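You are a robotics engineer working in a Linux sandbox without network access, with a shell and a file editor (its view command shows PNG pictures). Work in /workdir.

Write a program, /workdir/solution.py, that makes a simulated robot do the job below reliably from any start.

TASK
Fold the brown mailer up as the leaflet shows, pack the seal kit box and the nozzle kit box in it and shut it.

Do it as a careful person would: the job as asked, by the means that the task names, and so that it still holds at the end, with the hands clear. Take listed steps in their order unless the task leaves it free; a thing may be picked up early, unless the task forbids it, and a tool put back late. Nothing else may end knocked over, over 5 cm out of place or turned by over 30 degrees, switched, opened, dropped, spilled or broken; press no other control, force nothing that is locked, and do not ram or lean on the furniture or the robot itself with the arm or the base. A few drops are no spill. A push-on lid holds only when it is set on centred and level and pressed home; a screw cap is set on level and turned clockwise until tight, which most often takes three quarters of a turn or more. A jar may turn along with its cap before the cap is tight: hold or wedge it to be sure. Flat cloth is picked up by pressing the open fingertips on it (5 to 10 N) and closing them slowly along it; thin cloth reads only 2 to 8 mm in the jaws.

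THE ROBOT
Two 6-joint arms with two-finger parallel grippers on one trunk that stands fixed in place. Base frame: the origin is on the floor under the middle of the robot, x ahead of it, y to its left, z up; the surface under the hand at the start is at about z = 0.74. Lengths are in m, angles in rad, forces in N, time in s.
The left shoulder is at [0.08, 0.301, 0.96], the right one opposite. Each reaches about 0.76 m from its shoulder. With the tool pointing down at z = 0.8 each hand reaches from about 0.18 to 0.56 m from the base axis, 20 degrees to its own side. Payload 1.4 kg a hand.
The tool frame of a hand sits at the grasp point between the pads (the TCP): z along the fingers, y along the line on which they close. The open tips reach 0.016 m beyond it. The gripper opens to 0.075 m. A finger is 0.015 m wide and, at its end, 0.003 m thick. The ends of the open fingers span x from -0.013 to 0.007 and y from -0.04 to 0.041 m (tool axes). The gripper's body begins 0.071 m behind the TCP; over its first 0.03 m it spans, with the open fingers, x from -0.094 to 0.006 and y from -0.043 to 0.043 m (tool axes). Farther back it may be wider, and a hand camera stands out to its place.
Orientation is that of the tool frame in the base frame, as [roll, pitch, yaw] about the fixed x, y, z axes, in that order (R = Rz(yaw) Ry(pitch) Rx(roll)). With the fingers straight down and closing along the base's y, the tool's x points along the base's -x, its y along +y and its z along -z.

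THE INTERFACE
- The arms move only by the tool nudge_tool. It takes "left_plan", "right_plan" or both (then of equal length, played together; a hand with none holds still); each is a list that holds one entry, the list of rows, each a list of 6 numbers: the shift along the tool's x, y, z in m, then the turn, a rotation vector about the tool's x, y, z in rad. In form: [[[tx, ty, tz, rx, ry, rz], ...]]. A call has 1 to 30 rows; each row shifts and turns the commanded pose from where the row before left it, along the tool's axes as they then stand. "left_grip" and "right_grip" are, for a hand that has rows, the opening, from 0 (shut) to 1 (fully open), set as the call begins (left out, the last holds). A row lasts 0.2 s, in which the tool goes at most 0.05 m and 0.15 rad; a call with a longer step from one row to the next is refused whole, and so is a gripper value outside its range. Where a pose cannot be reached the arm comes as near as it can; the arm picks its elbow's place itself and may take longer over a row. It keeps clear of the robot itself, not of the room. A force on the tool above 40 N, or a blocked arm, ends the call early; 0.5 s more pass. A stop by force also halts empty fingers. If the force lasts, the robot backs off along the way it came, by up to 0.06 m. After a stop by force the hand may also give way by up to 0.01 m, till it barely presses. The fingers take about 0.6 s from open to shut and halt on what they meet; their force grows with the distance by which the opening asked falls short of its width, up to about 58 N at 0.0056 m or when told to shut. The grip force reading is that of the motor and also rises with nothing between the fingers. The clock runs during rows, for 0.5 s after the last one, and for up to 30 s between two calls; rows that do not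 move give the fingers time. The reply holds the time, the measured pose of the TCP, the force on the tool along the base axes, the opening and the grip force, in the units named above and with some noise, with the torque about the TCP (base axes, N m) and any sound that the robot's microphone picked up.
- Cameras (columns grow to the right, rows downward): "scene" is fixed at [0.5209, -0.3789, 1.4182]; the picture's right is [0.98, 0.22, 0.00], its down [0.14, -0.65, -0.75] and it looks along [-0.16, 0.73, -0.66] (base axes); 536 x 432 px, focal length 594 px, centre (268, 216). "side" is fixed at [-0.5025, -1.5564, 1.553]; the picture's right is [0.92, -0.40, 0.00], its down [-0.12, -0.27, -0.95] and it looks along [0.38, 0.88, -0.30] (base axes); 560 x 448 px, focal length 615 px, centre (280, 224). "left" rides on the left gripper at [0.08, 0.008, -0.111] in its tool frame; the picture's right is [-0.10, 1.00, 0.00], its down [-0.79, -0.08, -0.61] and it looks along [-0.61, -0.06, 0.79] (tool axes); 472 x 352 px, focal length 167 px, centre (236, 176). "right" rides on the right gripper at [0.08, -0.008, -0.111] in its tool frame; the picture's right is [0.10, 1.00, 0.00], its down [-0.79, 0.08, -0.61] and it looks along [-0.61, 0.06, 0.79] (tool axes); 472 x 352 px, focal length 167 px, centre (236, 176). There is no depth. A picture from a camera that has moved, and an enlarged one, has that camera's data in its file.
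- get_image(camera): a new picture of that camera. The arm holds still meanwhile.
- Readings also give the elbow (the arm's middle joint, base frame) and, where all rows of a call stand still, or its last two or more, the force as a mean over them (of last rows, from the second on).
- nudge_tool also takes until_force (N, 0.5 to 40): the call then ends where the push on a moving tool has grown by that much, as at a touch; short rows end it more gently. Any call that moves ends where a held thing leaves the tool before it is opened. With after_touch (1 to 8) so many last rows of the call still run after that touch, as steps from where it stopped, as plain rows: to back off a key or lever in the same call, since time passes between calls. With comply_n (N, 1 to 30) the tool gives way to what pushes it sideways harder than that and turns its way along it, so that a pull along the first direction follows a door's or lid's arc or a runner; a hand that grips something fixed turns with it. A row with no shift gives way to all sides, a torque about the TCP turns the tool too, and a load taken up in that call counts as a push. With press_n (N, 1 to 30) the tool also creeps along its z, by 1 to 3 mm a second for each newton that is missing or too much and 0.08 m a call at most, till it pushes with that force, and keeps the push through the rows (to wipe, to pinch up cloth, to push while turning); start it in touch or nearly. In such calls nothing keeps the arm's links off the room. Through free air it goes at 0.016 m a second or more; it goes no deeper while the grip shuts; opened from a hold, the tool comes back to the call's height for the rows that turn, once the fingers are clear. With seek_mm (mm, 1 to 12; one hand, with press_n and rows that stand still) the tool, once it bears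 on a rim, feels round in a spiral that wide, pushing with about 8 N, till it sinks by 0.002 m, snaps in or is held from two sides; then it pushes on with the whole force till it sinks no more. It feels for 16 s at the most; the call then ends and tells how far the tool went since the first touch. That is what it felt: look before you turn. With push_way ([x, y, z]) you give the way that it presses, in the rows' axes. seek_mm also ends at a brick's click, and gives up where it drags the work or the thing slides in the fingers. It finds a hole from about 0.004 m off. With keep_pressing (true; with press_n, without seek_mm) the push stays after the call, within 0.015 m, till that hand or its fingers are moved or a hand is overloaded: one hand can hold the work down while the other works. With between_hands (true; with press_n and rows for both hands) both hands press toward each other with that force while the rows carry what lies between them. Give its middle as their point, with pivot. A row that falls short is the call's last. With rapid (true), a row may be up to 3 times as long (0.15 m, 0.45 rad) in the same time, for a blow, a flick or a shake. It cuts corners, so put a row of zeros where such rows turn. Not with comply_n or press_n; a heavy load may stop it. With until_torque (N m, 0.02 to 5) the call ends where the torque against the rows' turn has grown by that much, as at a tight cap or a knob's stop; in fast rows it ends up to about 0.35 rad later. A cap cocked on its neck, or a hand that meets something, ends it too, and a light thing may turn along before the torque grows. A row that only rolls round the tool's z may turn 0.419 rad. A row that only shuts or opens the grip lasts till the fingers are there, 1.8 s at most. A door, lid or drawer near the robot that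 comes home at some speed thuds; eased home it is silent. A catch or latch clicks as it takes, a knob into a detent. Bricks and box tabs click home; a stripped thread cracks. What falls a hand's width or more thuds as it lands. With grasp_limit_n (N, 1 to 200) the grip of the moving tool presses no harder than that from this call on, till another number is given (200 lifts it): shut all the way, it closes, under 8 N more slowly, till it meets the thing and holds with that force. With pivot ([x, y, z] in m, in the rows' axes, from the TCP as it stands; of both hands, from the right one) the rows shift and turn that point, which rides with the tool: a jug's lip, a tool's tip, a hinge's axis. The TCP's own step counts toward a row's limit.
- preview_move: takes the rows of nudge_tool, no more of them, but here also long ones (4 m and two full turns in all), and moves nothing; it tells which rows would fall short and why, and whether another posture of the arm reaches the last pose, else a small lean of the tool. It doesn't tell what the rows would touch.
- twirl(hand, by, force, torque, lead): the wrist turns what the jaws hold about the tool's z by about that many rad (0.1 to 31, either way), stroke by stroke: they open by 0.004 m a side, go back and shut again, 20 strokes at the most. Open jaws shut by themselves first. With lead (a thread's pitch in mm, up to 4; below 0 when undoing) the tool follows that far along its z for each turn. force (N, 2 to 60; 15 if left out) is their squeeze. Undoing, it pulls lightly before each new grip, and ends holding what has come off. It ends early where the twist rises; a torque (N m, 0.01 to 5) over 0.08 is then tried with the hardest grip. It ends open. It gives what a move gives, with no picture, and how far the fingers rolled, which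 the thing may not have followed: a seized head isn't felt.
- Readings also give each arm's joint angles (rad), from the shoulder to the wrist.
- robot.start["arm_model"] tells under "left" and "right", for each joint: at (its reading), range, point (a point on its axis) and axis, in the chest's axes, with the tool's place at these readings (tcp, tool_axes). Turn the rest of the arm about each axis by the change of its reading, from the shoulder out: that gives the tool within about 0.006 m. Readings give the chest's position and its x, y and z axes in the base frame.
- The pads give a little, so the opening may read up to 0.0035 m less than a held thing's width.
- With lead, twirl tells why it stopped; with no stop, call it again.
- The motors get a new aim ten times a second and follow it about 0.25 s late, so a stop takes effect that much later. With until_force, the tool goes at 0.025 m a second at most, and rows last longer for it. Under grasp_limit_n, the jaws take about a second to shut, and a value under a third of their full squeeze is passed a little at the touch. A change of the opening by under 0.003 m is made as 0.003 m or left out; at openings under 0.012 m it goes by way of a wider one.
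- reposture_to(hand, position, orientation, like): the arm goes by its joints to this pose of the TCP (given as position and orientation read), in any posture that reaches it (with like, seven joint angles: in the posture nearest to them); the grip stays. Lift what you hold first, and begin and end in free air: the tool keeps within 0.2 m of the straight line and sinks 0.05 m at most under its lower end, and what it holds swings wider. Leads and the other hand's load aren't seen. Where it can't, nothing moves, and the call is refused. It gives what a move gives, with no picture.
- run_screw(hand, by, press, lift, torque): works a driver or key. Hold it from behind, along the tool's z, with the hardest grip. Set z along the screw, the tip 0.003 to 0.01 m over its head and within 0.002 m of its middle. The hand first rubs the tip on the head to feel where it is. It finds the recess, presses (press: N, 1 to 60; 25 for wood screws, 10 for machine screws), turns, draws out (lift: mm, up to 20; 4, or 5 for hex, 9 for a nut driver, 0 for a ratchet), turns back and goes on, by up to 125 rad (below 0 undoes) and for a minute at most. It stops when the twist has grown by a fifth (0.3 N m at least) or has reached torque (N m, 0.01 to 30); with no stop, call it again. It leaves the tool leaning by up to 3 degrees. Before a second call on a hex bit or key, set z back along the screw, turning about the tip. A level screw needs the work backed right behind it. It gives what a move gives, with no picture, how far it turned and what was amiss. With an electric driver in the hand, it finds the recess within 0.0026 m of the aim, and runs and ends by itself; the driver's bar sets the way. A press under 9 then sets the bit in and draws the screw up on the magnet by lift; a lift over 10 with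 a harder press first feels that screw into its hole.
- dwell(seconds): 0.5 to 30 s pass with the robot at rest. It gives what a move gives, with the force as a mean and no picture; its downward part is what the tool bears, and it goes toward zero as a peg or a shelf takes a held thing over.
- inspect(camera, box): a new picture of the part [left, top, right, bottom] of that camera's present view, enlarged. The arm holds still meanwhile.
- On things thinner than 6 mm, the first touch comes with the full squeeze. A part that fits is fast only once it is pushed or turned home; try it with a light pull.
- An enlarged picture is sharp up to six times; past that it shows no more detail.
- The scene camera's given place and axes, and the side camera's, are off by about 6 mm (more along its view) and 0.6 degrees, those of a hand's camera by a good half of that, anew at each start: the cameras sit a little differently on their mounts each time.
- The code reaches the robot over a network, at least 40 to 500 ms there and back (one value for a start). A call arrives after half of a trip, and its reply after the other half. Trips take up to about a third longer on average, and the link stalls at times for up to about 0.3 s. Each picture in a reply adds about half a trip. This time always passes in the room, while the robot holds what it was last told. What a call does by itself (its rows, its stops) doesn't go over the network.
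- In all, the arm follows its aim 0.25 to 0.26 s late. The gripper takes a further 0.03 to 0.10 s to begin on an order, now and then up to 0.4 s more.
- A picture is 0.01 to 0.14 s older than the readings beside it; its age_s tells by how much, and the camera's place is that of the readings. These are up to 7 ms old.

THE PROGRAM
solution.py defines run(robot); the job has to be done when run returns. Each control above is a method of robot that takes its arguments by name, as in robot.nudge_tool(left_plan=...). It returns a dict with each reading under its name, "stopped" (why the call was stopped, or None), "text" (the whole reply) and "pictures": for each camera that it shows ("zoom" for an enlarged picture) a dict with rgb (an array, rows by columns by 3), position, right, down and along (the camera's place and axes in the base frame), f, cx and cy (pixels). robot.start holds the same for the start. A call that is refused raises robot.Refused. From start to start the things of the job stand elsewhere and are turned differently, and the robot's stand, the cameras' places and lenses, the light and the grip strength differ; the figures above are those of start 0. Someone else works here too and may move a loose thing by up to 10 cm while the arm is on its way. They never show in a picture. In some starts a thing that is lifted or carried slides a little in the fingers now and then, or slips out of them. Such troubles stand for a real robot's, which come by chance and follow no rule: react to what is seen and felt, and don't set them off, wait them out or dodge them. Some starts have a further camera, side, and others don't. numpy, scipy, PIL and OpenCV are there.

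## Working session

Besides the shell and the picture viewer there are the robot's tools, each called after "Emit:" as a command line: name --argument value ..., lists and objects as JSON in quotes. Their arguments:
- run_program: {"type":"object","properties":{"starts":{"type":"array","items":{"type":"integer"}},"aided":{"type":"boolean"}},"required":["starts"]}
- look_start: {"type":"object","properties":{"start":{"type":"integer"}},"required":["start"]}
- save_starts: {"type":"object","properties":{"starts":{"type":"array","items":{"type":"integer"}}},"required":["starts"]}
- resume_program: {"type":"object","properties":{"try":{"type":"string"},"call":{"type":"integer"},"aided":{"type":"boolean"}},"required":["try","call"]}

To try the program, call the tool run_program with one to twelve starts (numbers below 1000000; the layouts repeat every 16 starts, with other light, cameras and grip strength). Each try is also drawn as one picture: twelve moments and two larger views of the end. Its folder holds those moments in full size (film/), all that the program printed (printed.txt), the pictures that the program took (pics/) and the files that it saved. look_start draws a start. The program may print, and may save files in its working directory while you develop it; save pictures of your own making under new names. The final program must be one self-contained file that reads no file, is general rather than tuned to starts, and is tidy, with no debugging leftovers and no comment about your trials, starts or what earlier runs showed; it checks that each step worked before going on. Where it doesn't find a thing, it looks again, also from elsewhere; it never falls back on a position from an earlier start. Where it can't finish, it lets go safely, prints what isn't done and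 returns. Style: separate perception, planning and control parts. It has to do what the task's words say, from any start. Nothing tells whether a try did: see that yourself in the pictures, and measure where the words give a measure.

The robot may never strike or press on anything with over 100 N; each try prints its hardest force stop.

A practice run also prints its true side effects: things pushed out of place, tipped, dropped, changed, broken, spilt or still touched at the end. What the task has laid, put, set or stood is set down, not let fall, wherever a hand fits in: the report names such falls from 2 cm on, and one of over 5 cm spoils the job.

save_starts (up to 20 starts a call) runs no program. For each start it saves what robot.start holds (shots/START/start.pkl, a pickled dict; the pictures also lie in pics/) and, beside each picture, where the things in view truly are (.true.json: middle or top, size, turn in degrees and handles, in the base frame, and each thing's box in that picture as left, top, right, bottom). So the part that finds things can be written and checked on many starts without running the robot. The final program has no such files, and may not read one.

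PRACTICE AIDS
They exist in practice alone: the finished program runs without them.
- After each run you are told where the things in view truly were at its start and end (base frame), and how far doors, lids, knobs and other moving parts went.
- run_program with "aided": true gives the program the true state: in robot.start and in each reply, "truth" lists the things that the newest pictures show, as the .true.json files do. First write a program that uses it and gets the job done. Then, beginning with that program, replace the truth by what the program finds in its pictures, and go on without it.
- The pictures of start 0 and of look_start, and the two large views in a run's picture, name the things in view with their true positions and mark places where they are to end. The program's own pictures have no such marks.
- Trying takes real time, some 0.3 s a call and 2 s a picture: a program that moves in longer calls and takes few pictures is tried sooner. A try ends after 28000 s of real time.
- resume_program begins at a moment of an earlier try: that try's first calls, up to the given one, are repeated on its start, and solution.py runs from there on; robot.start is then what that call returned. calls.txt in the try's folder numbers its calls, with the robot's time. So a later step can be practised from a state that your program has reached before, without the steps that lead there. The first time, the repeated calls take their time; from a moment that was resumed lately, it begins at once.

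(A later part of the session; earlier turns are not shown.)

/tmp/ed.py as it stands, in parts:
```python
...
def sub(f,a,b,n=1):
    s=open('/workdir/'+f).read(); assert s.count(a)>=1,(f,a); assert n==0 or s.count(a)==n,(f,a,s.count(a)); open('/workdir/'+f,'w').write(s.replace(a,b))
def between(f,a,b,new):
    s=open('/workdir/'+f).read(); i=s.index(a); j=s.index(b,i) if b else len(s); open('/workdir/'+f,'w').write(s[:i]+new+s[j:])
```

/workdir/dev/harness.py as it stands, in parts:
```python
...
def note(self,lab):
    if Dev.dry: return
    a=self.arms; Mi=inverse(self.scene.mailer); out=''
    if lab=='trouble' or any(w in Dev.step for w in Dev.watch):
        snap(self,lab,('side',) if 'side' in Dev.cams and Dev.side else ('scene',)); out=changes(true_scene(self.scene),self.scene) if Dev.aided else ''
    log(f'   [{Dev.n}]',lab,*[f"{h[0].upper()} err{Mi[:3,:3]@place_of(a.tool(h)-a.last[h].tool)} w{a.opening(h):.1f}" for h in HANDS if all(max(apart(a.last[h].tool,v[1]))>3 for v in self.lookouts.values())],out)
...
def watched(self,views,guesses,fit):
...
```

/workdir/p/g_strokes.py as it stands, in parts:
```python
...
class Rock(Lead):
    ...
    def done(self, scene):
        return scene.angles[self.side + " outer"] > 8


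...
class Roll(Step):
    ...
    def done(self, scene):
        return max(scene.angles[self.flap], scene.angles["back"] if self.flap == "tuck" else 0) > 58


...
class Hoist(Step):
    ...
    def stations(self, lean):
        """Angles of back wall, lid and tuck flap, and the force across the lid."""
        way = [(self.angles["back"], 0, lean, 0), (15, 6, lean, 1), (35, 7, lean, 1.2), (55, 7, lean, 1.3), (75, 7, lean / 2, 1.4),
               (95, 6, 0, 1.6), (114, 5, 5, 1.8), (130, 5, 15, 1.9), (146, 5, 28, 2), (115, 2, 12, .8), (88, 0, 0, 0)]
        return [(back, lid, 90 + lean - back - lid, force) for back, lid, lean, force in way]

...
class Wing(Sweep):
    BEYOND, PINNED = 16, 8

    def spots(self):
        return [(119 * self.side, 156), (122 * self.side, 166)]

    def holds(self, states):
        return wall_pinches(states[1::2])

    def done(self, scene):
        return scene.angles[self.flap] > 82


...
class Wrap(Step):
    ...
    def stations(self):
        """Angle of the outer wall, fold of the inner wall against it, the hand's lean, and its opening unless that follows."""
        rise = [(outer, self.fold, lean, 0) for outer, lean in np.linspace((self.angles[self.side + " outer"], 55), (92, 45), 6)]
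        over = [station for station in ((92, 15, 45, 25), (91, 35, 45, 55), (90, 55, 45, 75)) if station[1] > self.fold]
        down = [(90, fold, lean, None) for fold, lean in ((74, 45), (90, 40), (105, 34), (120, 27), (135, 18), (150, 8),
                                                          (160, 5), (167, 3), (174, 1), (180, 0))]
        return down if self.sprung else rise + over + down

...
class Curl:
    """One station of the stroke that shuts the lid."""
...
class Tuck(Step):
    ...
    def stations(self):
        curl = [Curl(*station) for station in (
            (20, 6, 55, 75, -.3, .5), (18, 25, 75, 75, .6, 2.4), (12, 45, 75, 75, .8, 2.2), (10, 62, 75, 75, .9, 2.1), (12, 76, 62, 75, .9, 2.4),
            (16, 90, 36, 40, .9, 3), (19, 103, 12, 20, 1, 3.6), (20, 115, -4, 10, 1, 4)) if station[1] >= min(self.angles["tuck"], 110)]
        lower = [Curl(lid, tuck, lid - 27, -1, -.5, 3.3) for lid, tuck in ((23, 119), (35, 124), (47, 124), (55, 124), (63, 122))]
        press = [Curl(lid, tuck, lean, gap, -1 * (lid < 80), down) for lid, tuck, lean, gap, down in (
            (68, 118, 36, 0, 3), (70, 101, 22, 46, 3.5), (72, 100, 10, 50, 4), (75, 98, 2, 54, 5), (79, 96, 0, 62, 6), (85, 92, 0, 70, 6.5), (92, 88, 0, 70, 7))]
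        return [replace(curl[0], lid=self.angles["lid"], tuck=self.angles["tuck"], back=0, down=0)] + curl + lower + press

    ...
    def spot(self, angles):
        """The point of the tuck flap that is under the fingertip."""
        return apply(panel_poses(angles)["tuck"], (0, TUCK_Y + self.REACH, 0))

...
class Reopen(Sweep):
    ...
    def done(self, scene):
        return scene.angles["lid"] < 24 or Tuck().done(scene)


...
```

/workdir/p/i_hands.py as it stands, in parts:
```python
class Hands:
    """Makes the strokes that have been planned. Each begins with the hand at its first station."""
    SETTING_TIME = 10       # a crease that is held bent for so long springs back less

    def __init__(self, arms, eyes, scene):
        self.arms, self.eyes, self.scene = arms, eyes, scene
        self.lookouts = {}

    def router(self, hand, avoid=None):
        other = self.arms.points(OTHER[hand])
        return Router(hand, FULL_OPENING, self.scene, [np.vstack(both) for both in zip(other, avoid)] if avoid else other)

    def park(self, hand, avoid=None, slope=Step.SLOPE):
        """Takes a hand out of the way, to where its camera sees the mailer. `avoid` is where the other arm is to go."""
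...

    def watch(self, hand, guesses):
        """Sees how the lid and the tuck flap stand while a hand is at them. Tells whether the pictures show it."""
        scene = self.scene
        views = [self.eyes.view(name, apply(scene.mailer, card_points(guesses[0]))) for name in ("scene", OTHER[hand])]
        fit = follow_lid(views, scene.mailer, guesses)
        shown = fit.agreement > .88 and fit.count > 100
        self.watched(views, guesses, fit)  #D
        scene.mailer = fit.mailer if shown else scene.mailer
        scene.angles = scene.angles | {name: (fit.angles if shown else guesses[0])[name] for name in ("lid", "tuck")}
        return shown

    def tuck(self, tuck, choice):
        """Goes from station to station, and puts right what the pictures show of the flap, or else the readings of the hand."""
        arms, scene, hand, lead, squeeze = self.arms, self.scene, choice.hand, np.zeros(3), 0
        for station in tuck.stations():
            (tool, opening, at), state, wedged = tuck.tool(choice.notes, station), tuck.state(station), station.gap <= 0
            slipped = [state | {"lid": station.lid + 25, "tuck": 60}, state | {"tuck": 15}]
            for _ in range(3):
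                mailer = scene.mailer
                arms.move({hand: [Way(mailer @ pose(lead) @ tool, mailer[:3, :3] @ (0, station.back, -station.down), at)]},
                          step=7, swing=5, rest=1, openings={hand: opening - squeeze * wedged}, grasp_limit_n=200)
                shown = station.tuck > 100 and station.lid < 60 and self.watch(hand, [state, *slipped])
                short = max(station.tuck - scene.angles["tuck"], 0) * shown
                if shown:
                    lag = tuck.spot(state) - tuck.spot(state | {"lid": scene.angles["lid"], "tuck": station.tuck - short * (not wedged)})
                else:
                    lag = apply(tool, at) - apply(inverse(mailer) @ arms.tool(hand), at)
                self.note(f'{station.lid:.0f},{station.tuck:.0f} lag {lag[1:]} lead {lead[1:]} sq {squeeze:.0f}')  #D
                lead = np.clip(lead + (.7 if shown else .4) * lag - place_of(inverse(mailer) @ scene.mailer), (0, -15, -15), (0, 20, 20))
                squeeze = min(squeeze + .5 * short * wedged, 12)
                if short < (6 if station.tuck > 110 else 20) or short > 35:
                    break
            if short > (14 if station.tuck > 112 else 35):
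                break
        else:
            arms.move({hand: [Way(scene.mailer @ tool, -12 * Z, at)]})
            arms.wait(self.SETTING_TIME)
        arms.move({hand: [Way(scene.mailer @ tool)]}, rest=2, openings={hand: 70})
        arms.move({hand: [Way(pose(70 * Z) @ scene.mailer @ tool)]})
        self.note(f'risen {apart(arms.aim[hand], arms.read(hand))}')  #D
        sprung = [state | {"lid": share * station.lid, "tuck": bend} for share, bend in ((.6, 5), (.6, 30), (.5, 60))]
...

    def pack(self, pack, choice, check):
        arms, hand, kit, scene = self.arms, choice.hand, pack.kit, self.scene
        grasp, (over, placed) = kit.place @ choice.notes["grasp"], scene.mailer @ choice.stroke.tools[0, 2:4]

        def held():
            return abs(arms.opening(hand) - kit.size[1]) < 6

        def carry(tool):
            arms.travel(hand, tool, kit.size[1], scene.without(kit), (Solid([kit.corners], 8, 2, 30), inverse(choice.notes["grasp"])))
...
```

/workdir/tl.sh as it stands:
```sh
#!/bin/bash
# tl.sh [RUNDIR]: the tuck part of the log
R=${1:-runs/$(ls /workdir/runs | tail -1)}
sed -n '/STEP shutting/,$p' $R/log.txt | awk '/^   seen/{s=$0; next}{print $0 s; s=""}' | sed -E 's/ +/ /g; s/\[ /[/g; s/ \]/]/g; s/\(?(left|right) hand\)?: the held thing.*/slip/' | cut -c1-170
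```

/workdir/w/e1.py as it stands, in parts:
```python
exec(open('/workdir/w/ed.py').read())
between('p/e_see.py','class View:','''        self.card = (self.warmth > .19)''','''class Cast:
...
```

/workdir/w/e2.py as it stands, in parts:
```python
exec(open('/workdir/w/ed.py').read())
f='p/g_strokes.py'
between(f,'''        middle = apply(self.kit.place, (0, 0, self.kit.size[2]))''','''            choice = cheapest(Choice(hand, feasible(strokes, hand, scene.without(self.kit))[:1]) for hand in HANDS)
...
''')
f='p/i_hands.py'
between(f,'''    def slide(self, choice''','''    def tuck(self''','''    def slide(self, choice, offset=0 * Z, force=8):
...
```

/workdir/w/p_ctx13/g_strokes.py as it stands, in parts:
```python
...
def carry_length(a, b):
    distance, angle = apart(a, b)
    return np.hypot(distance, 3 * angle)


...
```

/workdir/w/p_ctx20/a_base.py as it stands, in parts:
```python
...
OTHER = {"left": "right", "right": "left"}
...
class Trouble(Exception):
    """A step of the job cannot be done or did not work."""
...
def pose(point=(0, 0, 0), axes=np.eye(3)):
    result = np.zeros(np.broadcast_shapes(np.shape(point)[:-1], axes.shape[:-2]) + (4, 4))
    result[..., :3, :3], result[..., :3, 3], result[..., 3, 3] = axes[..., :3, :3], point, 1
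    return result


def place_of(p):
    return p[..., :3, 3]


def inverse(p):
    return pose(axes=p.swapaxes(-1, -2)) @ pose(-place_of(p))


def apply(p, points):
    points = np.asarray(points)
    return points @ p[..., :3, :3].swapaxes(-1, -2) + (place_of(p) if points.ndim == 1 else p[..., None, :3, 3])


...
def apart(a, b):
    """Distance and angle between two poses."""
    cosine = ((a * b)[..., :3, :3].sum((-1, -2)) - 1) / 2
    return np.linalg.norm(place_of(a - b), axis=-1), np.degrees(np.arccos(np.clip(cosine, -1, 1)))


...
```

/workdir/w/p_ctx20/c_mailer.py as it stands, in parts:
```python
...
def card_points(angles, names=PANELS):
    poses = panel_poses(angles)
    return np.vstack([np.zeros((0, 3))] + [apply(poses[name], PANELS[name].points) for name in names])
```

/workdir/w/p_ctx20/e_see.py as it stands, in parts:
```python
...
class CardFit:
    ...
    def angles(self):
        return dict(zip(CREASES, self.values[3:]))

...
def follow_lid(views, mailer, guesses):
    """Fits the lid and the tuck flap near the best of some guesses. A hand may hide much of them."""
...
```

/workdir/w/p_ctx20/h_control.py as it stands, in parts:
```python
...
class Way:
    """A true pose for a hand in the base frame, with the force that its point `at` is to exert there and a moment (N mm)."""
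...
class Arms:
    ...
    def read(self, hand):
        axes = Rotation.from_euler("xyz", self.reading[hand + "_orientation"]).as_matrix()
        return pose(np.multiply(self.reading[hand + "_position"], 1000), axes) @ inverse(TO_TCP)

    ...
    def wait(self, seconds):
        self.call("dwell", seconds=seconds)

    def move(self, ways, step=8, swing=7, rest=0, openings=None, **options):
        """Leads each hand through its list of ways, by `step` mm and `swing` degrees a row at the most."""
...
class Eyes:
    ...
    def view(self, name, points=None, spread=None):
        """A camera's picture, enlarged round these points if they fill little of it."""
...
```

```bash
cd /workdir && ./tl.sh | sed -E 's/ (lt|li|rt|ri)=[0-9]+//g'
```

```text
STEP shutting the lid right 0.0 x=0.0 flip=-1.0 pitch=0.0
 [976] 4,-3 lag [-0.4 -2.7] lead [0. 0.] sq 0 R err[0.7 0.3 2.8] w46.0 
 [977] 20,6 lag [-4.9 -2.4] lead [-0.2 -1.1] sq 0 R err[-0.5 4.8 3.7] w55.9 
 [978] 18,25 lag [0.5 3.9] lead [-2.1 -2.] sq 0 R err[-0.2 2. -1.9] w55.9 
 [979] 12,45 lag [0.3 -0.9] lead [-2. -0.5] sq 0 R err[0.4 1.6 1.4] w55.6 
 [980] 30,70 lag [-0.3 -1.1] lead [-1.9 -0.9] sq 0 R err[0.4 1.9 2.5] w55.9 
 [981] 50,55 lag [-2.2 -0.4] lead [-2. -1.3] sq 0 R err[0.7 4.1 2.1] w55.9 
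 [982] 67,50 lag [3.8 0.4] lead [-2.8 -1.4] sq 0 R err[1.2 -0.9 1.1] w56.1 
 [983] 80,86 lag [7.3 1.7] lead [-1.3 -1.3] sq 0 R err[1.8 -6. 0.2] w69.9 
 [987] risen (4.707745514451011, 0.4953521133608888) R err[0.7 0.1 -4.7] w69.9 
TROUBLE the tuck flap has not gone in seen 56,11 ag=0.97/336/0.9 dy=-0 true 54,12 r52 r2[-6.8 -28.2]
 [990] trouble R err[0.7 0.1 -4.7] w69.9 dM=[-1.2 1.7 -0.4] lid=54 tuck=12
 look72 [998] t=95 ag=0.97/715 dM=[-0.6 0.5 -0.2] lid=55 tuck=13 rw=91 ERR [0.9 -1.6 -0.] lt+5 li-4 rt-4
STEP opening the lid again right 1.8 lean=20.0 flip=-1.0 pitch=-10.0
 [1010] held L err[-2.7 1.6 -3.7] w0.0 R err[-0.3 5. 3.7] w0.0 
 look73 [1020] t=167 ag=0.92/775 dM=[0.4 1.2 0.2] lid=-7 tuck=1 ERR [0.4 -0.2 -0.1] lt+5 li-4 rt-4
 places 3301 2207 tried 1 rough 0.02 best 0.48 shutting the lid
MOVE [445.5 -133.1 -88.5] [445.5 -133.1 -88.5]
STEP shutting the lid right 0.2 x=0.0 flip=-1.0 pitch=0.0
 [1029] -7,1 lag [-0.7 -3.1] lead [0. 0.] sq 0 R err[-0.7 0.7 3.2] w42.4 dM=[-0.3 -0.1 -0.1] tuck=-2
 [1031] 20,6 lag [-4.6 -2.8] lead [-0.3 -1.3] sq 0 R err[-2.1 4.5 4.3] w55.4 dM=[-0.4 -0.1 -0.1] lid=13 tuck=18
 [1033] 18,25 lag [0.8 3.3] lead [-2.1 -2.4] sq 0 R err[-1.3 1.5 -1.] w55.4 dM=[-0.4 -0.1 -0.1] lid=14 tuck=36
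 [1035] 12,45 lag [1.5 0.9] lead [-1.8 -1.] sq 0 R err[-0.9 0.5 0.] w55.4 dM=[-0.4 -0.1 -0.1] lid=11 tuck=46
 [1037] 10,62 lag [-1.3 -2.4] lead [-1.2 -0.6] sq 0 R err[-1.7 2.4 3.1] w55.4 dM=[-0.3 -0.1 -0.1] lid=8 tuck=61
 [1039] 12,76 lag [1.7 1.9] lead [-1.7 -1.6] sq 0 R err[-0.2 -0.1 -0.3] w55.4 dM=[-0.4 -0.1 -0.1] lid=14 tuck=73
 [1041] 16,90 lag [4.1 2.4] lead [-1. -0.8] sq 0 R err[-0.1 -3. -1.7] w55.4 dM=[-0.4 -0.1 -0.1] lid=20 tuck=81
 [1045] 19,103 lag [6.9 -1.8] lead [0.6 0.1] sq 0 R err[-0.1 -4.6 -1.6] w55.6 dM=[-0.9 0.9 -0.5] lid=23 tuck=94 seen 22,94 ag=0.97/363/0.8 dy=-1 t
 [1049] 20,115 lag [29.2 1.7] lead [6.3 -1.1] sq 0 R err[-2.6 3.4 -3.7] w50.8 dM=[-1. 1. -0.3] lid=35 tuck=84 seen 35,83 ag=0.99/359/0.9 dy=35 tru
 [1053] 20,115 lag [31.2 2.1] lead [-7.9 0.1] sq 0 R err[-3.6 1.8 -4.8] w50.8 dM=[-0.9 1.1 -0.] lid=36 tuck=82 seen 36,80 ag=0.99/367/0.9 dy=21 tr
 [1057] 20,115 lag [-15. 30.] lead [-6.7 1.5] sq 0 R err[-12.1 21.7 -29.2] w50.8 dM=[-9.6 58.9 -1.6] lid=54 tuck=72 seen 54,12 ag=0.87/280/0.9 dy=
 [1061] 23,119 lag [-26.4 2.2] lead [-12.7 13.5] sq 0 R err[-18.3 39. -13.] w39.9 dM=[-10.5 63.2 -2.1] lid=49 tuck=50 seen 44,79 ag=0.28/99/1.8 dy
 [1065] 35,124 lag [11.9 30.8] lead [-15. 14.4] sq 0 R err[-1.1 -0.5 -9.9] w37.0 dM=[-1.2 2.4 0.1] lid=54 tuck=41 seen 57,39 ag=0.95/313/1.1 dy=31
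 [1068] risen (5.758602519215846, 0.6938719245681796) R err[-13.7 21. 6.4] w69.7 dM=[-0.5 25.9 -0.5] lid=18 tuck=36
TROUBLE the tuck flap has not gone in seen 20,37 ag=0.89/307/0.9 dy=23 true 18,36 r61 r2[33.8 -20.3]
 [1071] trouble R err[-13.8 20.9 6.4] w69.7 dM=[-0.7 2.5 -0.4] lid=18 tuck=36
 look81 [1081] t=284 ag=0.94/761 dM=[-0.2 0.1 -0.2] lid=19 tuck=37 ERR [0.3 -1.3 0.] lt+5 ri+4
 places 3306 2023 tried 6 rough 1.72 best 2.31 shutting the lid
MOVE [554.3 -131.6 -90.7] [440. -160. -80.]
STEP moving the mailer right 1.1 x=50.0 flip=-1.0 pitch=15.0
 [1090] part R err[-3.1 12. 7.] w2.5 
 [1091] part R err[-4.1 13.2 6.9] w2.5 
 [1092] eased R err[-3.2 13.6 6.2] w2.9 
 look82 [1101] t=329 ag=0.89/653 dM=[-0. 11.3 -1.2] front=87 lid=17 ERR [0.5 -1.3 -0.3] lt+6 li-5
STEP shutting the lid right 0.0 x=0.0 flip=1.0 pitch=0.0
 [1108] 17,37 lag [-0.5 -2.8] lead [0. 0.] sq 0 R err[-0.1 0.4 2.8] w55.9 dM=[-0.3 0.7 0.3] front=89
 [1110] 12,45 lag [4.9 9.] lead [-0.2 -1.1] sq 0 R err[0.4 -3.9 -8.1] w55.9 dM=[-0.2 0.7 0.3] front=89 lid=12 tuck=53
 [1112] 10,62 lag [1. 1.8] lead [1.8 2.5] sq 0 R err[0.9 -2.2 -4.5] w55.9 dM=[-0.3 1.2 0.2] front=89 lid=12 tuck=60
 [1114] 12,76 lag [1.6 2.9] lead [2.2 3.2] sq 0 R err[0.9 -3.2 -6.4] w55.9 dM=[-0.2 1. 0.2] front=90 lid=20 tuck=63
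 [1116] 16,90 lag [2.2 -0.5] lead [2.8 4.4] sq 0 R err[1.1 -4.7 -4.3] w55.9 dM=[-0.3 1.1 0.1] front=90 lid=30 tuck=58
 [1120] 19,103 lag [29.8 2.9] lead [3.7 4.2] sq 0 R err[1.2 -4.8 -3.7] w56.1 dM=[-0.4 0.9 0.4] front=90 lid=35 tuck=65 seen 36,70 ag=0.95/300/0.8 
 [1124] 19,103 lag [29.2 1.3] lead [17.6 6.2] sq 0 R err[1. -5.2 -3.7] w56.1 dM=[-0.2 1. 0.2] front=90 lid=35 tuck=62 seen 35,69 ag=0.95/313/0.8 d
 [1128] 19,103 lag [29.2 5.8] lead [18. 7.1] sq 0 R err[0.5 -4.5 -4.1] w56.1 dM=[-0.5 1.2 -0.1] front=90 lid=35 tuck=60 seen 36,74 ag=0.90/277/0.8
 [1132] 20,115 lag [-53.7 16.4] lead [17.6 11.1] sq 0 R err[-1.2 36.1 -24.1] w51.0 dM=[-2.2 90.4 -1.] front=90 lid=55 tuck=54 seen 7,137 ag=0.17/5
 [1136] 23,119 lag [3.2 -8.4] lead [-3.9 17.7] sq 0 R err[1. 0.6 -9.5] w40.1 dM=[-1.1 75.7 -3.6] tilt=21 front=90 lid=45 seen 48,54 ag=0.28/80/1.5
 [1140] 35,124 lag [9.7 -5.8] lead [-2.6 14.3] sq 0 R err[1.4 -7.1 -9.3] w37.2 dM=[-1.5 69.3 -4.1] tilt=28 front=90 lid=51 seen 24,111 ag=0.19/58/
 [1144] 47,124 lag [12.9 -0.8] lead [1.3 12.] sq 0 R err[0.6 -13.9 -12.2] w37.2 dM=[-1.6 62.8 -5.1] tilt=34 front=90 lid=56 seen 35,107 ag=0.11/41
 [1148] 55,124 lag [10.4 1.6] lead [6.5 11.7] sq 0 R err[0.9 -16.3 -14.6] w37.2 dM=[-1.9 60.6 -5.] tilt=36 front=90 lid=62 seen 41,104 ag=0.14/48/
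 [1150] 63,122 lag [8.5 4.2] lead [10.7 12.3] sq 0 R err[1.4 -18.3 -17.8] w37.2 dM=[-2. 57.3 -5.5] tilt=39 front=90 lid=66
 [1152] 68,118 lag [6.3 -1.5] lead [14.1 14.] sq 0 R err[0.8 -19.5 -13.8] w42.0 dM=[-2.1 59.4 -5.] tilt=37 front=90 lid=66
 [1154] 70,101 lag [6.6 2.8] lead [16.6 13.4] sq 0 R err[2.5 -23.9 -14.4] w46.2 dM=[-2. 57.3 -5.5] tilt=39 front=90 lid=68
 [1156] 72,100 lag [2.9 -0.5] lead [19.2 14.5] sq 0 R err[2.4 -22.4 -12.] w50.2 dM=[-2.1 59.4 -5.] tilt=37 front=90 lid=68
 [1158] 75,98 lag [1.7 0.3] lead [20. 14.3] sq 0 R err[2.7 -21.7 -12.4] w54.2 dM=[-1.8 58.3 -5.4] tilt=38 front=90 lid=70
 [1160] 79,96 lag [5.4 3.7] lead [20. 14.5] sq 0 R err[3.4 -25.2 -15.2] w61.9 dM=[-2.1 53.4 -6.] tilt=43 front=90 lid=73
 [1162] 85,92 lag [2.1 4.] lead [20. 16.] sq 0 R err[3.5 -21.9 -16.7] w69.9 dM=[-2.4 51.7 -5.9] tilt=44 front=90 lid=77
 [1164] 92,88 lag [4.4 3.] lead [20. 17.6] sq 0 R err[3.6 -24.2 -17.1] w69.9 dM=[-2.1 47.4 -7.] tilt=48 front=90 lid=79
 [1169] risen (4.3828174405295846, 0.5587656854090032) R err[0.7 -0.9 -4.2] w69.9 dM=[-5.7 46.5 -3.] tilt=90 front=90 lid=32 tuck=27
 look92 [1176] t=461 ag=0.20/152 dM=[-2. 53.9 -7.7] front=90 lid=62 tuck=33 ERR [-7.5 -39. -23.1] lt+6 li-5 seen 77,71 ag=0.16/48/4.0 dy=32 true 32,27 r98 r2[13.9 55.5]
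 look93 [1184] t=477 ag=0.20/133 dM=[2.3 -9.6 -8.5] lid=60 tuck=56 ERR [3.8 -6.6 -30.6] lt+6 li-5
 look94 [1192] t=495 ag=0.20/138 dM=[3.2 8.8 -7.] tuck=30 lw=101 rw=66 ERR [9. -50.5 -100.2] lw+4 lt+6 li-5 rw-26
 look95 [1200] t=517 ag=0.14/98 dM=[2.8 5.4 -4.4] lid=33 tuck=55 lw=64 rw=70 ERR [-2.8 -80.7 -67.6] lw-33 lt+6 rw-22
 look96 [1208] t=540 ag=0.18/127 dM=[-22.1 -2.2 -1.4] lid=-11 tuck=141 lw=106 rw=97 ERR [-4.2 -27.7 -101.9] lid-43 lw+9 lt+6 li-5 rw+5
 ASKEW 0.2
ABORT the mailer is not in sight
took 549.63
```

```bash
cd /workdir && python3 - <<'E'
exec(open('/workdir/w/ed.py').read())
g='p/g_strokes.py'
between(g,'        curl = [Curl(*station)','        press = [Curl','''        curl = [Curl(*station) for station in (
            (20, 6, 55, 75, -.3, .5), (16, 25, 75, 75, .6, 2.2), (8, 45, 75, 75, .8, 2), (2, 62, 75, 75, .8, 1.9), (-2, 80, 75, 75, .9, 2),
            (0, 94, 55, 60, 1.1, 2.6), (2, 106, 20, 25, 1.3, 3.2), (4, 117, -16, 10, 1.5, 3.6)) if station[1] >= min(self.angles["tuck"], 110)]
        lower = [Curl(lid, tuck, lid - 27, -1, back, 3.3) for lid, tuck, back in (
            (8, 121, 1), (20, 124, 0), (35, 124, -.5), (47, 124, -.5), (55, 124, -.5), (63, 122, -.5))]
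''')
h='p/i_hands.py'
between(h,'    def watch(self, hand, guesses):','    def pack(self','''    def watch(self, hand, guesses):
        """Sees how the lid and the tuck flap stand while a hand is at them. Tells how well the pictures agree with that."""
        scene = self.scene
        views = [self.eyes.view(name, apply(scene.mailer, card_points(guesses[0]))) for name in ("scene", OTHER[hand])]
        fit = follow_lid(views, scene.mailer, guesses)
        agreement = fit.agreement if fit.count > 100 else min(fit.agreement, .8)
        self.watched(views, guesses, fit)  #D
        scene.mailer = fit.mailer if agreement > self.SURE else scene.mailer
        scene.angles = scene.angles | {name: (fit.angles if agreement > self.SURE else guesses[0])[name] for name in ("lid", "tuck")}
        return agreement

    def curl(self, tuck, choice, station, lead):
        """Goes to a station and puts right what the pictures show of the flap, or else the readings of the hand.

        `lead` is kept up to date with how far the hand has to aim off, and how much it has to shut further.
        Tells whether the flap has come along.
        """
        arms, scene, hand = self.arms, self.scene, choice.hand
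        (tool, opening, at), state, wedged = tuck.tool(choice.notes, station), tuck.state(station), station.gap <= 0
        for _ in range(3):
            mailer = scene.mailer
            arms.move({hand: [Way(mailer @ pose(lead[:3]) @ tool, mailer[:3, :3] @ (0, station.back, -station.down), at)]},
                      step=7, swing=5, rest=1, openings={hand: opening - lead[3] * wedged}, grasp_limit_n=200)
            lag, short = apply(tool, at) - apply(inverse(mailer) @ arms.tool(hand), at), 0
            if station.tuck > 100 and station.lid < 60:
                agreement = self.watch(hand, [state, state | {"lid": station.lid + 25, "tuck": 60}, state | {"tuck": 15}])
                short = max(station.tuck - scene.angles["tuck"], 0)
                if agreement < .5 or short > 22 or carry_length(mailer, scene.mailer) > 20:
                    self.note('lost')  #D
                    return False
                if agreement > self.SURE:
                    seen = state | {"lid": scene.angles["lid"], "tuck": station.tuck - short * (not wedged)}
                    lag = 1.75 * (tuck.spot(state) - tuck.spot(seen))
            self.note(f'{station.lid:.0f},{station.tuck:.0f} lag {lag[1:]} lead {lead[1:]}')  #D
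            lead += (*.4 * lag - place_of(inverse(mailer) @ scene.mailer), .5 * short * wedged)
            lead[:] = np.clip(lead, (0, -15, -15, 0), (0, 20, 20, 12))
            if short < (6 if station.tuck > 110 else 12):
                break
        return short < 14

    def tuck(self, tuck, choice):
        arms, scene, hand, lead = self.arms, self.scene, choice.hand, np.zeros(4)
        for station in tuck.stations():
            tool, _, at = tuck.tool(choice.notes, station)
            if not self.curl(tuck, choice, station, lead):
                break
        else:
            arms.move({hand: [Way(scene.mailer @ tool, -12 * Z, at)]})
            arms.wait(self.SETTING_TIME)
        arms.move({hand: [Way(scene.mailer @ tool)]}, rest=2, openings={hand: 70})
        arms.move({hand: [Way(pose(70 * Z) @ scene.mailer @ tool)]})
        self.note(f'risen {apart(arms.aim[hand], arms.read(hand))}')  #D
        state = tuck.state(station)
        sprung = [state | {"lid": share * station.lid, "tuck": bend} for share, bend in ((.6, 5), (.6, 30), (.5, 60))]
        if self.watch(hand, [state] + sprung) > self.SURE and not tuck.done(scene) or station.lid < 90:
            raise Trouble("the tuck flap has not gone in")

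''')
sub(h,'''springs back less

''','''springs back less
    SURE = .88              # the agreement with the pictures from which on a fit is trusted

''')
E
sed -i 's/cut -c1-170/sed -E "s, (lt|li|rt|ri|front)=[0-9]+,,g" | cut -c1-190/' tl.sh; ./b.py t7 runs/093_start86/22.st
```

```text
(no output)
```

Emit:
resume_program --try "093_start86" --call 951 --aided true

```text
start 86: the program ran to its end; ended at 2484 s after 245 calls; force stops 0; side effects: none; picture: runs/102_start86/film.png
truly, at the start (base frame, m): brown mailer middle [0.46, -0.192, 0.741], turned -107.0 degrees; seal kit box middle [0.728, -0.09, 0.75], turned 170.0 degrees; brown mailer inside top [0.464, -0.193, 0.743], turned -107.0 degrees; nozzle kit box middle [0.366, -0.459, 0.75], turned 64.0 degrees; brown mailer left front ear middle [0.413, -0.066, 0.741], turned to -0.0 degrees (shut 90.0, open 0.0); port cap middle [0.212, -0.456, 0.751], turned -135.0 degrees; brown mailer front wall middle [0.381, -0.168, 0.741], turned to 0.0 degrees (shut 90.0, open 0.0); brown mailer right front ear middle [0.351, -0.272, 0.741], turned to -0.0 degrees (shut 90.0, open 0.0); brown mailer right inner wall middle [0.406, -0.373, 0.741], turned to -0.0 degrees (shut 90.0, open 0.0); brown mailer right wall top middle [0.416, -0.34, 0.741], turned to -0.0 degrees (shut 90.0, open 0.0); inlet valve middle [0.253, -0.511, 0.753], turned -135.0 degrees; brown mailer right outer wall middle [0.426, -0.307, 0.741], turned to -0.0 degrees (shut 90.0, open 0.0); brown mailer left outer wall middle [0.495, -0.077, 0.741], turned to -0.0 degrees (shut 90.0, open 0.0); brown mailer left wall top middle [0.505, -0.044, 0.741], turned to -0.0 degrees (shut 90.0, open 0.0); brown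 mailer left inner wall middle [0.514, -0.011, 0.741], turned to -0.0 degrees (shut 90.0, open 0.0); port cap middle [0.168, -0.5, 0.751], turned -135.0 degrees
truly, at the end (base frame, m): brown mailer middle [0.372, -0.192, 0.741], turned -107.0 degrees; seal kit box middle [0.364, -0.196, 0.753], turned -106.0 degrees; brown mailer inside top [0.376, -0.193, 0.743], turned -107.0 degrees; nozzle kit box middle [0.366, -0.192, 0.773], turned 75.0 degrees; inlet valve middle [0.253, -0.511, 0.753], turned -135.0 degrees; inlet valve middle [0.295, -0.554, 0.753], turned -110.0 degrees; port cap middle [0.168, -0.5, 0.751], turned -135.0 degrees; inlet valve middle [0.338, -0.596, 0.753], turned -85.0 degrees; port cap middle [0.212, -0.456, 0.751], turned -135.0 degrees; port cap middle [0.124, -0.544, 0.751], turned -135.0 degrees; port cap middle [0.08, -0.588, 0.751], turned -135.0 degrees; brown mailer right wall top middle [0.347, -0.273, 0.804], turned to 93.1 degrees (shut 90.0, open 0.0); brown mailer right lid wing middle [0.364, -0.269, 0.846], turned to 91.9 degrees (shut 90.0, open 0.0); leaflet middle [0.411, -0.804, 0.873], turned -135.0 degrees; brown mailer left wall top middle [0.397, -0.11, 0.805], turned to 84.3 degrees (shut 90.0, open 0.0); brown mailer left outer wall middle [0.398, -0.107, 0.773], turned to 89.6 degrees (shut 90.0, open 0.0)
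truly, parts that move: brown mailer left front ear turns from 90 (shut) to 0 (open) degrees: -0 at the start, -0 to 89.4 on the way, 89.4 at the end; brown mailer front wall turns from 90 (shut) to 0 (open) degrees: 0 at the start, 0 to 89.8 on the way, 89.8 at the end; brown mailer right front ear turns from 90 (shut) to 0 (open) degrees: -0 at the start, -0 to 89.6 on the way, 89.6 at the end; brown mailer right inner wall turns from 90 (shut) to 0 (open) degrees: -0 at the start, -0 to 86.3 on the way, 86.3 at the end; brown mailer right wall top turns from 90 (shut) to 0 (open) degrees: -0 at the start, -0 to 93.8 on the way, 93.1 at the end; brown mailer right outer wall turns from 90 (shut) to 0 (open) degrees: -0 at the start, -0 to 89.6 on the way, 89.6 at the end; brown mailer left outer wall turns from 90 (shut) to 0 (open) degrees: -0 at the start, -0 to 89.9 on the way, 89.6 at the end; brown mailer left wall top turns from 90 (shut) to 0 (open) degrees: -0 at the start, -0 to 85.2 on the way, 84.3 at the end
shutting the lid: the tuck flap has not gone in
shutting the lid: the tuck flap has not gone in
shutting the lid: the tuck flap has not gone in
shutting the lid: the tuck flap has not gone in
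```

```bash
cd /workdir && ./tl.sh | tail -n +10
```

```text
 [987] risen (4.493408005625456, 0.5170231938892619) R err[0.1 -0.6 -4.5] w69.9 
TROUBLE the tuck flap has not gone in seen 56,10 ag=0.98/341/0.9 dy=-0 true 54,11 r53 r2[-6.2 -28.3]
 [990] trouble R err[0.1 -0.6 -4.5] w69.9 dM=[-1.3 1.6 -0.1] lid=54 tuck=11
 look72 [998] t=105 ag=0.96/718 dM=[-0.7 0.6 -0.2] lid=55 tuck=12 rw=91 ERR [0.6 -1.2 -0.1] lt+5 li-4 rt-4
STEP opening the lid again right 1.8 lean=20.0 flip=-1.0 pitch=-10.0
 [1010] held L err[-3.6 0.4 -3.8] w0.0 R err[-0.8 4.4 4.7] w0.0 
 look73 [1020] t=159 ag=0.92/776 dM=[-0.1 1.2 0.] lid=-7 tuck=1 ERR [0.2 -0.1 -0.] lt+5 li-4 rt-4
 places 3301 2130 tried 21 rough 0.02 best 3.05 shutting the lid
MOVE [445.8 -132.9 -88.9] [360. -200. -110.]
STEP moving the mailer right 0.2 x=50.0 flip=1.0 pitch=0.0
 [1029] part R err[-1.8 4.6 1.1] w2.5 
 [1030] part R err[-1. 4.3 1.] w2.5 
 [1031] eased R err[-1.3 4.4 0.8] w2.9 
 look74 [1040] t=202 ag=0.94/717 dM=[-4.4 1.6 1.1] ERR [-0.1 0.5 0.] lt+5
STEP shutting the lid right 0.3 x=0.0 flip=-1.0 pitch=10.0
 [1047] -6,-0 lag [0.6 -2.9] lead [0. 0. 0.] R err[0.2 -0.6 2.9] w40.9 dM=[-0. -0.6 -0.] tuck=-2
 [1049] 20,6 lag [-3.5 -1.9] lead [0.2 -1.1 0.] R err[-0.7 2.9 3.3] w55.9 dM=[-0.3 -0.4 0.1] lid=13 tuck=19
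 [1051] 16,25 lag [0.2 1.3] lead [-1.2 -1.9 0.] R err[-0.6 1.1 0.6] w55.9 dM=[-0.1 -0.5 0.] lid=13 tuck=31
 [1053] 8,45 lag [0.8 -1.9] lead [-1.1 -1.4 0.] R err[0.3 0.3 3.3] w55.6 dM=[-0.3 -0.4 0.1] lid=9 tuck=40
 [1055] 2,62 lag [0.1 -1.4] lead [-0.8 -2.1 0.] R err[0.5 0.6 3.7] w55.6 dM=[-0.4 0.1 0.] lid=2 tuck=59
 [1057] -2,80 lag [0.1 -0.7] lead [-0.8 -2.7 0.] R err[0.5 0.6 3.4] w55.6 dM=[-0.3 2.4 0.] tilt=3 lid=2 tuck=77
 [1059] 0,94 lag [0.4 3.4] lead [-0.7 -3. 0.] R err[0.3 0.1 -0.4] w55.9 dM=[-0.4 1. -0.4] tilt=2 lid=2 tuck=94
 [1063] 2,106 lag [-0.6 -6.4] lead [-0.5 -1.6 0.] R err[0.8 -0.5 -1.1] w56.1 dM=[-1. -1.3 -0.7] lid=2 tuck=103 seen 1,101 ag=0.97/304/1.1 dy=1 true 2,103 r42 r2[7.2 -11.2]
 [1067] 4,117 lag [-4.5 -2.2] lead [-2.2 -4.2 0.] R err[-0.1 2.8 0.8] w49.1 dM=[0. -0.8 -0.2] lid=4 tuck=116 seen 2,117 ag=0.92/304/1.0 dy=1 true 4,116 r41 r2[-35.1 -9.4]
 [1071] 8,121 lag [19.3 13.8] lead [-4.7 -5.1 0.] R err[0.7 8.3 3.8] w40.1 dM=[-0.1 -0.5 -0.1] lid=17 tuck=116 seen 17,115 ag=0.93/299/0.9 dy=8 true 17,116 r30 r2[-36.2 -5.6]
 ! 1072 stopped in row 3 slip
 [1076] 20,124 lag [15.3 16.5] lead [-4.9 0.4 2.8] R err[0.5 -2.7 -1.2] w34.0 dM=[0. -0.6 -0.3] lid=28 tuck=116 seen 29,115 ag=0.91/264/0.9 dy=-0 true 28,116 r29 r2[-34.1 -0.3]
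 ! 1077 stopped in row 3 slip
 [1081] 20,124 lag [10.8 11.1] lead [1.4 7. 7.2] R err[1.3 -5.5 -2.2] w29.6 dM=[-0.1 -0.6 -0.3] lid=26 tuck=116 seen 26,115 ag=0.93/269/0.8 dy=-0 true 26,116 r26 r2[-29.3 -0.8]
 ! 1082 stopped in row 2 slip
 [1086] 20,124 lag [8.3 8.3] lead [5.7 11.5 11.7] R err[1.3 -7.3 -0.8] w25.8 dM=[0.1 -0.6 -0.3] lid=24 tuck=114 lw=92 seen 25,113 ag=0.89/268/0.8 dy=0 true 24,114 r21 r2[-24.1 -2.3]
 [1090] 35,124 lag [3.9 6.6] lead [9. 14.8 12.] R err[3.4 -8.9 -6.7] w25.8 dM=[-1. 0.5 0.1] lid=40 tuck=111 lw=92 seen 38,109 ag=0.95/313/0.8 dy=6 true 40,111 r21 r2[-23.8 -0.4]
 [1094] 35,124 lag [8.1 14.7] lead [4.2 17.4 12.] R err[1.2 -10.1 -8.8] w25.8 dM=[-1.5 0.6 -0.1] lid=40 tuck=110 lw=92 seen 41,111 ag=0.96/279/0.8 dy=-0 true 40,110 r21 r2[-23.4 -0.4]
 [1098] 35,124 lag [3.8 6.3] lead [7.4 20. 12.] R err[1.3 -10.5 -8.1] w25.8 dM=[-0.9 0.4 -0.2] lid=38 tuck=107 lw=92 seen 38,107 ag=0.95/317/0.8 dy=2 true 38,107 r21 r2[-21.7 -0.8]
 [1101] risen (4.552308067675767, 0.4389954543834322) R err[-1. 1.9 -4.] w70.1 dM=[-0.6 1. -0.] lid=6 tuck=64 lw=92
TROUBLE the tuck flap has not gone in seen 7,117 ag=0.95/329/1.4 dy=-0 true 6,64 r75 r2[22.5 5.1]
 [1104] trouble R err[-0.9 1.9 -4.] w70.1 dM=[-0.7 1.3 -0.5] lid=6 tuck=64 lw=92
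 settled right 5.12 0.35
 look85 [1112] t=312 ag=0.89/787 dM=[-0.5 0.7 -0.4] lid=7 tuck=64 lw=93 ERR [0.1 -0.8 0.] lt+6
 places 3301 1629 tried 1 rough 0.38 best 1.2 shutting the lid
MOVE [380. -203.8 -109.3] [380. -203.8 -109.3]
STEP shutting the lid right 0.5 x=0.0 flip=-1.0 pitch=10.0
 [1120] 7,64 lag [-0.7 -2.4] lead [0. 0. 0.] R err[-0.8 0.6 2.5] w56.3 dM=[-0.1 0.6 -0.1]
 [1122] -2,80 lag [0.9 4.7] lead [-0.3 -1. 0.] R err[0.5 -0.2 -3.9] w56.1 dM=[-0.2 0.7 0.] lid=0 tuck=80
 [1124] 0,94 lag [0.3 2.9] lead [0. 0.9 0.] R err[0.7 -0.2 -3.9] w56.1 dM=[-0.2 0.8 0.] lid=3 tuck=92
 [1128] 2,106 lag [6.5 -7.5] lead [0.2 2.1 0.] R err[1. 1.9 -0.9] w56.3 dM=[-0.3 -0.9 -0.5] lid=3 tuck=99 seen 4,98 ag=0.95/302/0.8 dy=2 true 3,99 r35 r2[10.8 -17.4]
 [1132] 4,117 lag [-8.5 2.3] lead [1.1 -0.9 0.] R err[0.5 7.6 -0.6] w49.3 dM=[-0.4 -0.9 -0.5] lid=1 tuck=121 seen 1,119 ag=0.84/345/1.1 dy=-0 true 1,121 r36 r2[-32.7 -16.]
 [1136] 8,121 lag [-5.7 1.] lead [-2.3 0. 0.] R err[0.5 8.1 -0.4] w39.5 dM=[-0.3 -0.9 -0.5] tuck=123 seen 6,120 ag=0.85/353/1.3 dy=-0 true 7,123 r37 r2[-36.3 -4.3]
 [1140] 20,124 lag [3.6 3.9] lead [-4.6 0.4 0.] R err[-0.4 1. -4.5] w36.7 dM=[-0.4 -0.8 -0.4] lid=24 tuck=124 seen 25,121 ag=0.86/301/1.3 dy=-0 true 24,124 r36 r2[-39.6 0.3]
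 [1144] 35,124 lag [4.1 6.9] lead [-3.1 2. 0.] R err[-0.1 -0.6 -3.9] w37.0 dM=[-0.3 1.6 -0.3] lid=37 tuck=121 seen 38,120 ag=0.92/308/1.1 dy=-2 true 37,121 r36 r2[-37. 0.6]
 [1148] 47,124 lag [0.3 0.7] lead [1. 4.7 2.2] R err[-0.1 -1.5 -4.6] w34.2 dM=[-0.6 1.4 -0.3] lid=46 tuck=123 seen 47,141 ag=0.94/322/1.5 dy=-0 true 46,123 r35 r2[-35.1 1.5]
 [1152] lost R err[-0.3 -2.1 -4.3] w34.4 dM=[-0.7 0.3 -0.4] lid=54 tuck=122 seen 88,86 ag=0.93/376/1.3 dy=0 true 54,122 r36 r2[-34.8 1.5]
 [1155] risen (2.395157636269661, 0.4300940765321263) R err[1.1 1.3 -1.7] w70.3 dM=[-0.1 -4.9 0.1] lid=16 tuck=70
TROUBLE the tuck flap has not gone in seen 17,68 ag=0.93/396/0.8 dy=-6 true 16,70 r62 r2[17.9 -3.]
 [1158] trouble R err[1.1 1.3 -1.7] w70.3 dM=[-0.5 1.4 -0.2] lid=16 tuck=70
 look94 [1166] t=417 ag=0.91/707 dM=[-0.5 0.3 -0.3] lid=17 tuck=69 ERR [-0. -1.1 -0.1] lt+6
STEP shutting the lid right 1.2 x=0.0 flip=-1.0 pitch=10.0
 [1174] 17,69 lag [0.4 -1.9] lead [0. 0. 0.] R err[-0.4 -0.3 1.9] w56.5 dM=[0. 1.1 0.]
 [1176] -2,80 lag [2.2 9.4] lead [0.1 -0.8 0.] R err[3.4 -1.8 -8.9] w56.5 dM=[0. 1.1 0.]
 [1178] 0,94 lag [1.6 3.1] lead [1. 3. 0.] R err[3.7 -2.3 -6.5] w56.5 dM=[0.1 1.1 0.]
 [1182] lost R err[3.8 0.1 -1.2] w56.5 dM=[-0.1 0.7 -0.1] tuck=80 seen 17,79 ag=0.96/316/0.8 dy=0 true 16,80 r12 r2[5.2 -42.9]
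 [1185] risen (2.441001572952124, 0.5778952941506383) R err[1.4 1.5 -1.3] w70.3 dM=[-0.3 0.7 -0.]
TROUBLE the tuck flap has not gone in seen 16,69 ag=0.96/301/0.8 dy=-0 true 16,70 r24 r2[69.5 -66.1]
 [1188] trouble R err[1.4 1.5 -1.3] w70.3 dM=[-0.7 1. -0.3]
 look97 [1196] t=468 ag=0.93/751 dM=[-0.7 0.7 -0.4] ERR [-0.1 -0.1 -0.1] lt+6
ABORT shutting the lid did not work
took 468.34
```

```bash
cd /workdir && python3 - <<'E'
exec(open('/workdir/w/ed.py').read())
g='p/g_strokes.py'
sub(g,"(4, 117, -16, 10, 1.5, 3.6)","(4, 116, -16, 10, 1.3, 3.6)")
sub(g,"(8, 121, 1), (20, 124, 0), (35, 124, -.5), (47, 124, -.5), (55, 124, -.5), (63, 122, -.5))]","(8, 118, .4), (20, 120, 0), (35, 120, -.5), (47, 120, -.5), (55, 120, -.5), (63, 120, -.5))]")
sub(g,"((68, 118, 36","((68, 118, 36") if 0 else None
sub(g,'scene.angles["lid"] < 24 or','scene.angles["lid"] < 11 or')
sub(g,"BEYOND, PINNED = 16, 8","BEYOND, PINNED = 11, 8")
h='p/i_hands.py'
sub(h,"station.tuck > 100 and station.lid < 60:","station.tuck > 100 and station.lid < 40:")
sub(h,'short = max(station.tuck - scene.angles["tuck"], 0)','short = max(min(station.tuck, 116) - scene.angles["tuck"], 0)')
sub(h,'''                if agreement > self.SURE:
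                    seen = state | {"lid": scene.angles["lid"], "tuck": station.tuck - short * (not wedged)}
                    lag = 1.75 * (tuck.spot(state) - tuck.spot(seen))
''','''                if agreement > self.SURE and not wedged:
                    lag = 1.75 * (tuck.spot(state) - tuck.spot(state | {"lid": scene.angles["lid"], "tuck": station.tuck - short}))
''')
sub(h,'''            if short < (6 if station.tuck > 110 else 12):
                break
        return short < 14''','''            if short < (5 if station.tuck > 110 else 12):
                return True
        return short < 9''')
E
./b.py t7 runs/093_start86/22.st
```

```text
(no output)
```

Emit:
resume_program --try "093_start86" --call 951 --aided true

```text
start 86: the program ran to its end; ended at 2386 s after 174 calls; force stops 0; side effects: none; picture: runs/103_start86/film.png
truly, at the start (base frame, m): brown mailer middle [0.46, -0.192, 0.741], turned -107.0 degrees; seal kit box middle [0.728, -0.09, 0.75], turned 170.0 degrees; brown mailer inside top [0.464, -0.193, 0.743], turned -107.0 degrees; nozzle kit box middle [0.366, -0.459, 0.75], turned 64.0 degrees; brown mailer left front ear middle [0.413, -0.066, 0.741], turned to -0.0 degrees (shut 90.0, open 0.0); port cap middle [0.212, -0.456, 0.751], turned -135.0 degrees; brown mailer front wall middle [0.381, -0.168, 0.741], turned to 0.0 degrees (shut 90.0, open 0.0); brown mailer right front ear middle [0.351, -0.272, 0.741], turned to -0.0 degrees (shut 90.0, open 0.0); brown mailer right inner wall middle [0.406, -0.373, 0.741], turned to -0.0 degrees (shut 90.0, open 0.0); brown mailer right wall top middle [0.416, -0.34, 0.741], turned to -0.0 degrees (shut 90.0, open 0.0); inlet valve middle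 [0.253, -0.511, 0.753], turned -135.0 degrees; brown mailer right outer wall middle [0.426, -0.307, 0.741], turned to -0.0 degrees (shut 90.0, open 0.0); brown mailer left outer wall middle [0.495, -0.077, 0.741], turned to -0.0 degrees (shut 90.0, open 0.0); brown mailer left wall top middle [0.505, -0.044, 0.741], turned to -0.0 degrees (shut 90.0, open 0.0); brown mailer left inner wall middle [0.514, -0.011, 0.741], turned to -0.0 degrees (shut 90.0, open 0.0); port cap middle [0.168, -0.5, 0.751], turned -135.0 degrees
truly, at the end (base frame, m): brown mailer middle [0.406, -0.135, 0.741], turned -118.0 degrees; seal kit box middle [0.395, -0.137, 0.753], turned -117.0 degrees; brown mailer inside top [0.41, -0.137, 0.743], turned -118.0 degrees; nozzle kit box middle [0.397, -0.133, 0.773], turned 63.0 degrees; inlet valve middle [0.253, -0.511, 0.753], turned -135.0 degrees; inlet valve middle [0.295, -0.554, 0.753], turned -110.0 degrees; port cap middle [0.212, -0.456, 0.751], turned -135.0 degrees; port cap middle [0.168, -0.5, 0.751], turned -135.0 degrees; inlet valve middle [0.338, -0.596, 0.753], turned -85.0 degrees; port cap middle [0.124, -0.544, 0.751], turned -135.0 degrees; port cap middle [0.08, -0.588, 0.751], turned -135.0 degrees; brown mailer left wall top middle [0.447, -0.06, 0.805], turned to 84.5 degrees (shut 90.0, open 0.0); brown mailer left outer wall middle [0.448, -0.057, 0.773], turned to 89.6 degrees (shut 90.0, open 0.0); brown mailer left inner wall middle [0.445, -0.064, 0.775], turned to 94.9 degrees (shut 90.0, open 0.0); brown mailer left lid wing middle [0.443, -0.071, 0.779], turned to 97.2 degrees (shut 90.0, open 0.0); leaflet middle [0.411, -0.804, 0.873], turned -135.0 degrees
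truly, parts that move: brown mailer left front ear turns from 90 (shut) to 0 (open) degrees: -0 at the start, -0 to 89.5 on the way, 89.5 at the end; brown mailer front wall turns from 90 (shut) to 0 (open) degrees: 0 at the start, 0 to 89.8 on the way, 89.2 at the end; brown mailer right front ear turns from 90 (shut) to 0 (open) degrees: -0 at the start, -0 to 89.6 on the way, 89.6 at the end; brown mailer right inner wall turns from 90 (shut) to 0 (open) degrees: -0 at the start, -0 to 86.3 on the way, 86.3 at the end; brown mailer right wall top turns from 90 (shut) to 0 (open) degrees: -0 at the start, -0 to 93.8 on the way, 93.1 at the end; brown mailer right outer wall turns from 90 (shut) to 0 (open) degrees: -0 at the start, -0 to 89.6 on the way, 89.6 at the end; brown mailer left outer wall turns from 90 (shut) to 0 (open) degrees: -0 at the start, -0 to 89.9 on the way, 89.6 at the end; brown mailer left wall top turns from 90 (shut) to 0 (open) degrees: -0 at the start, -0 to 85.2 on the way, 84.5 at the end
shutting the lid: the tuck flap has not gone in
```

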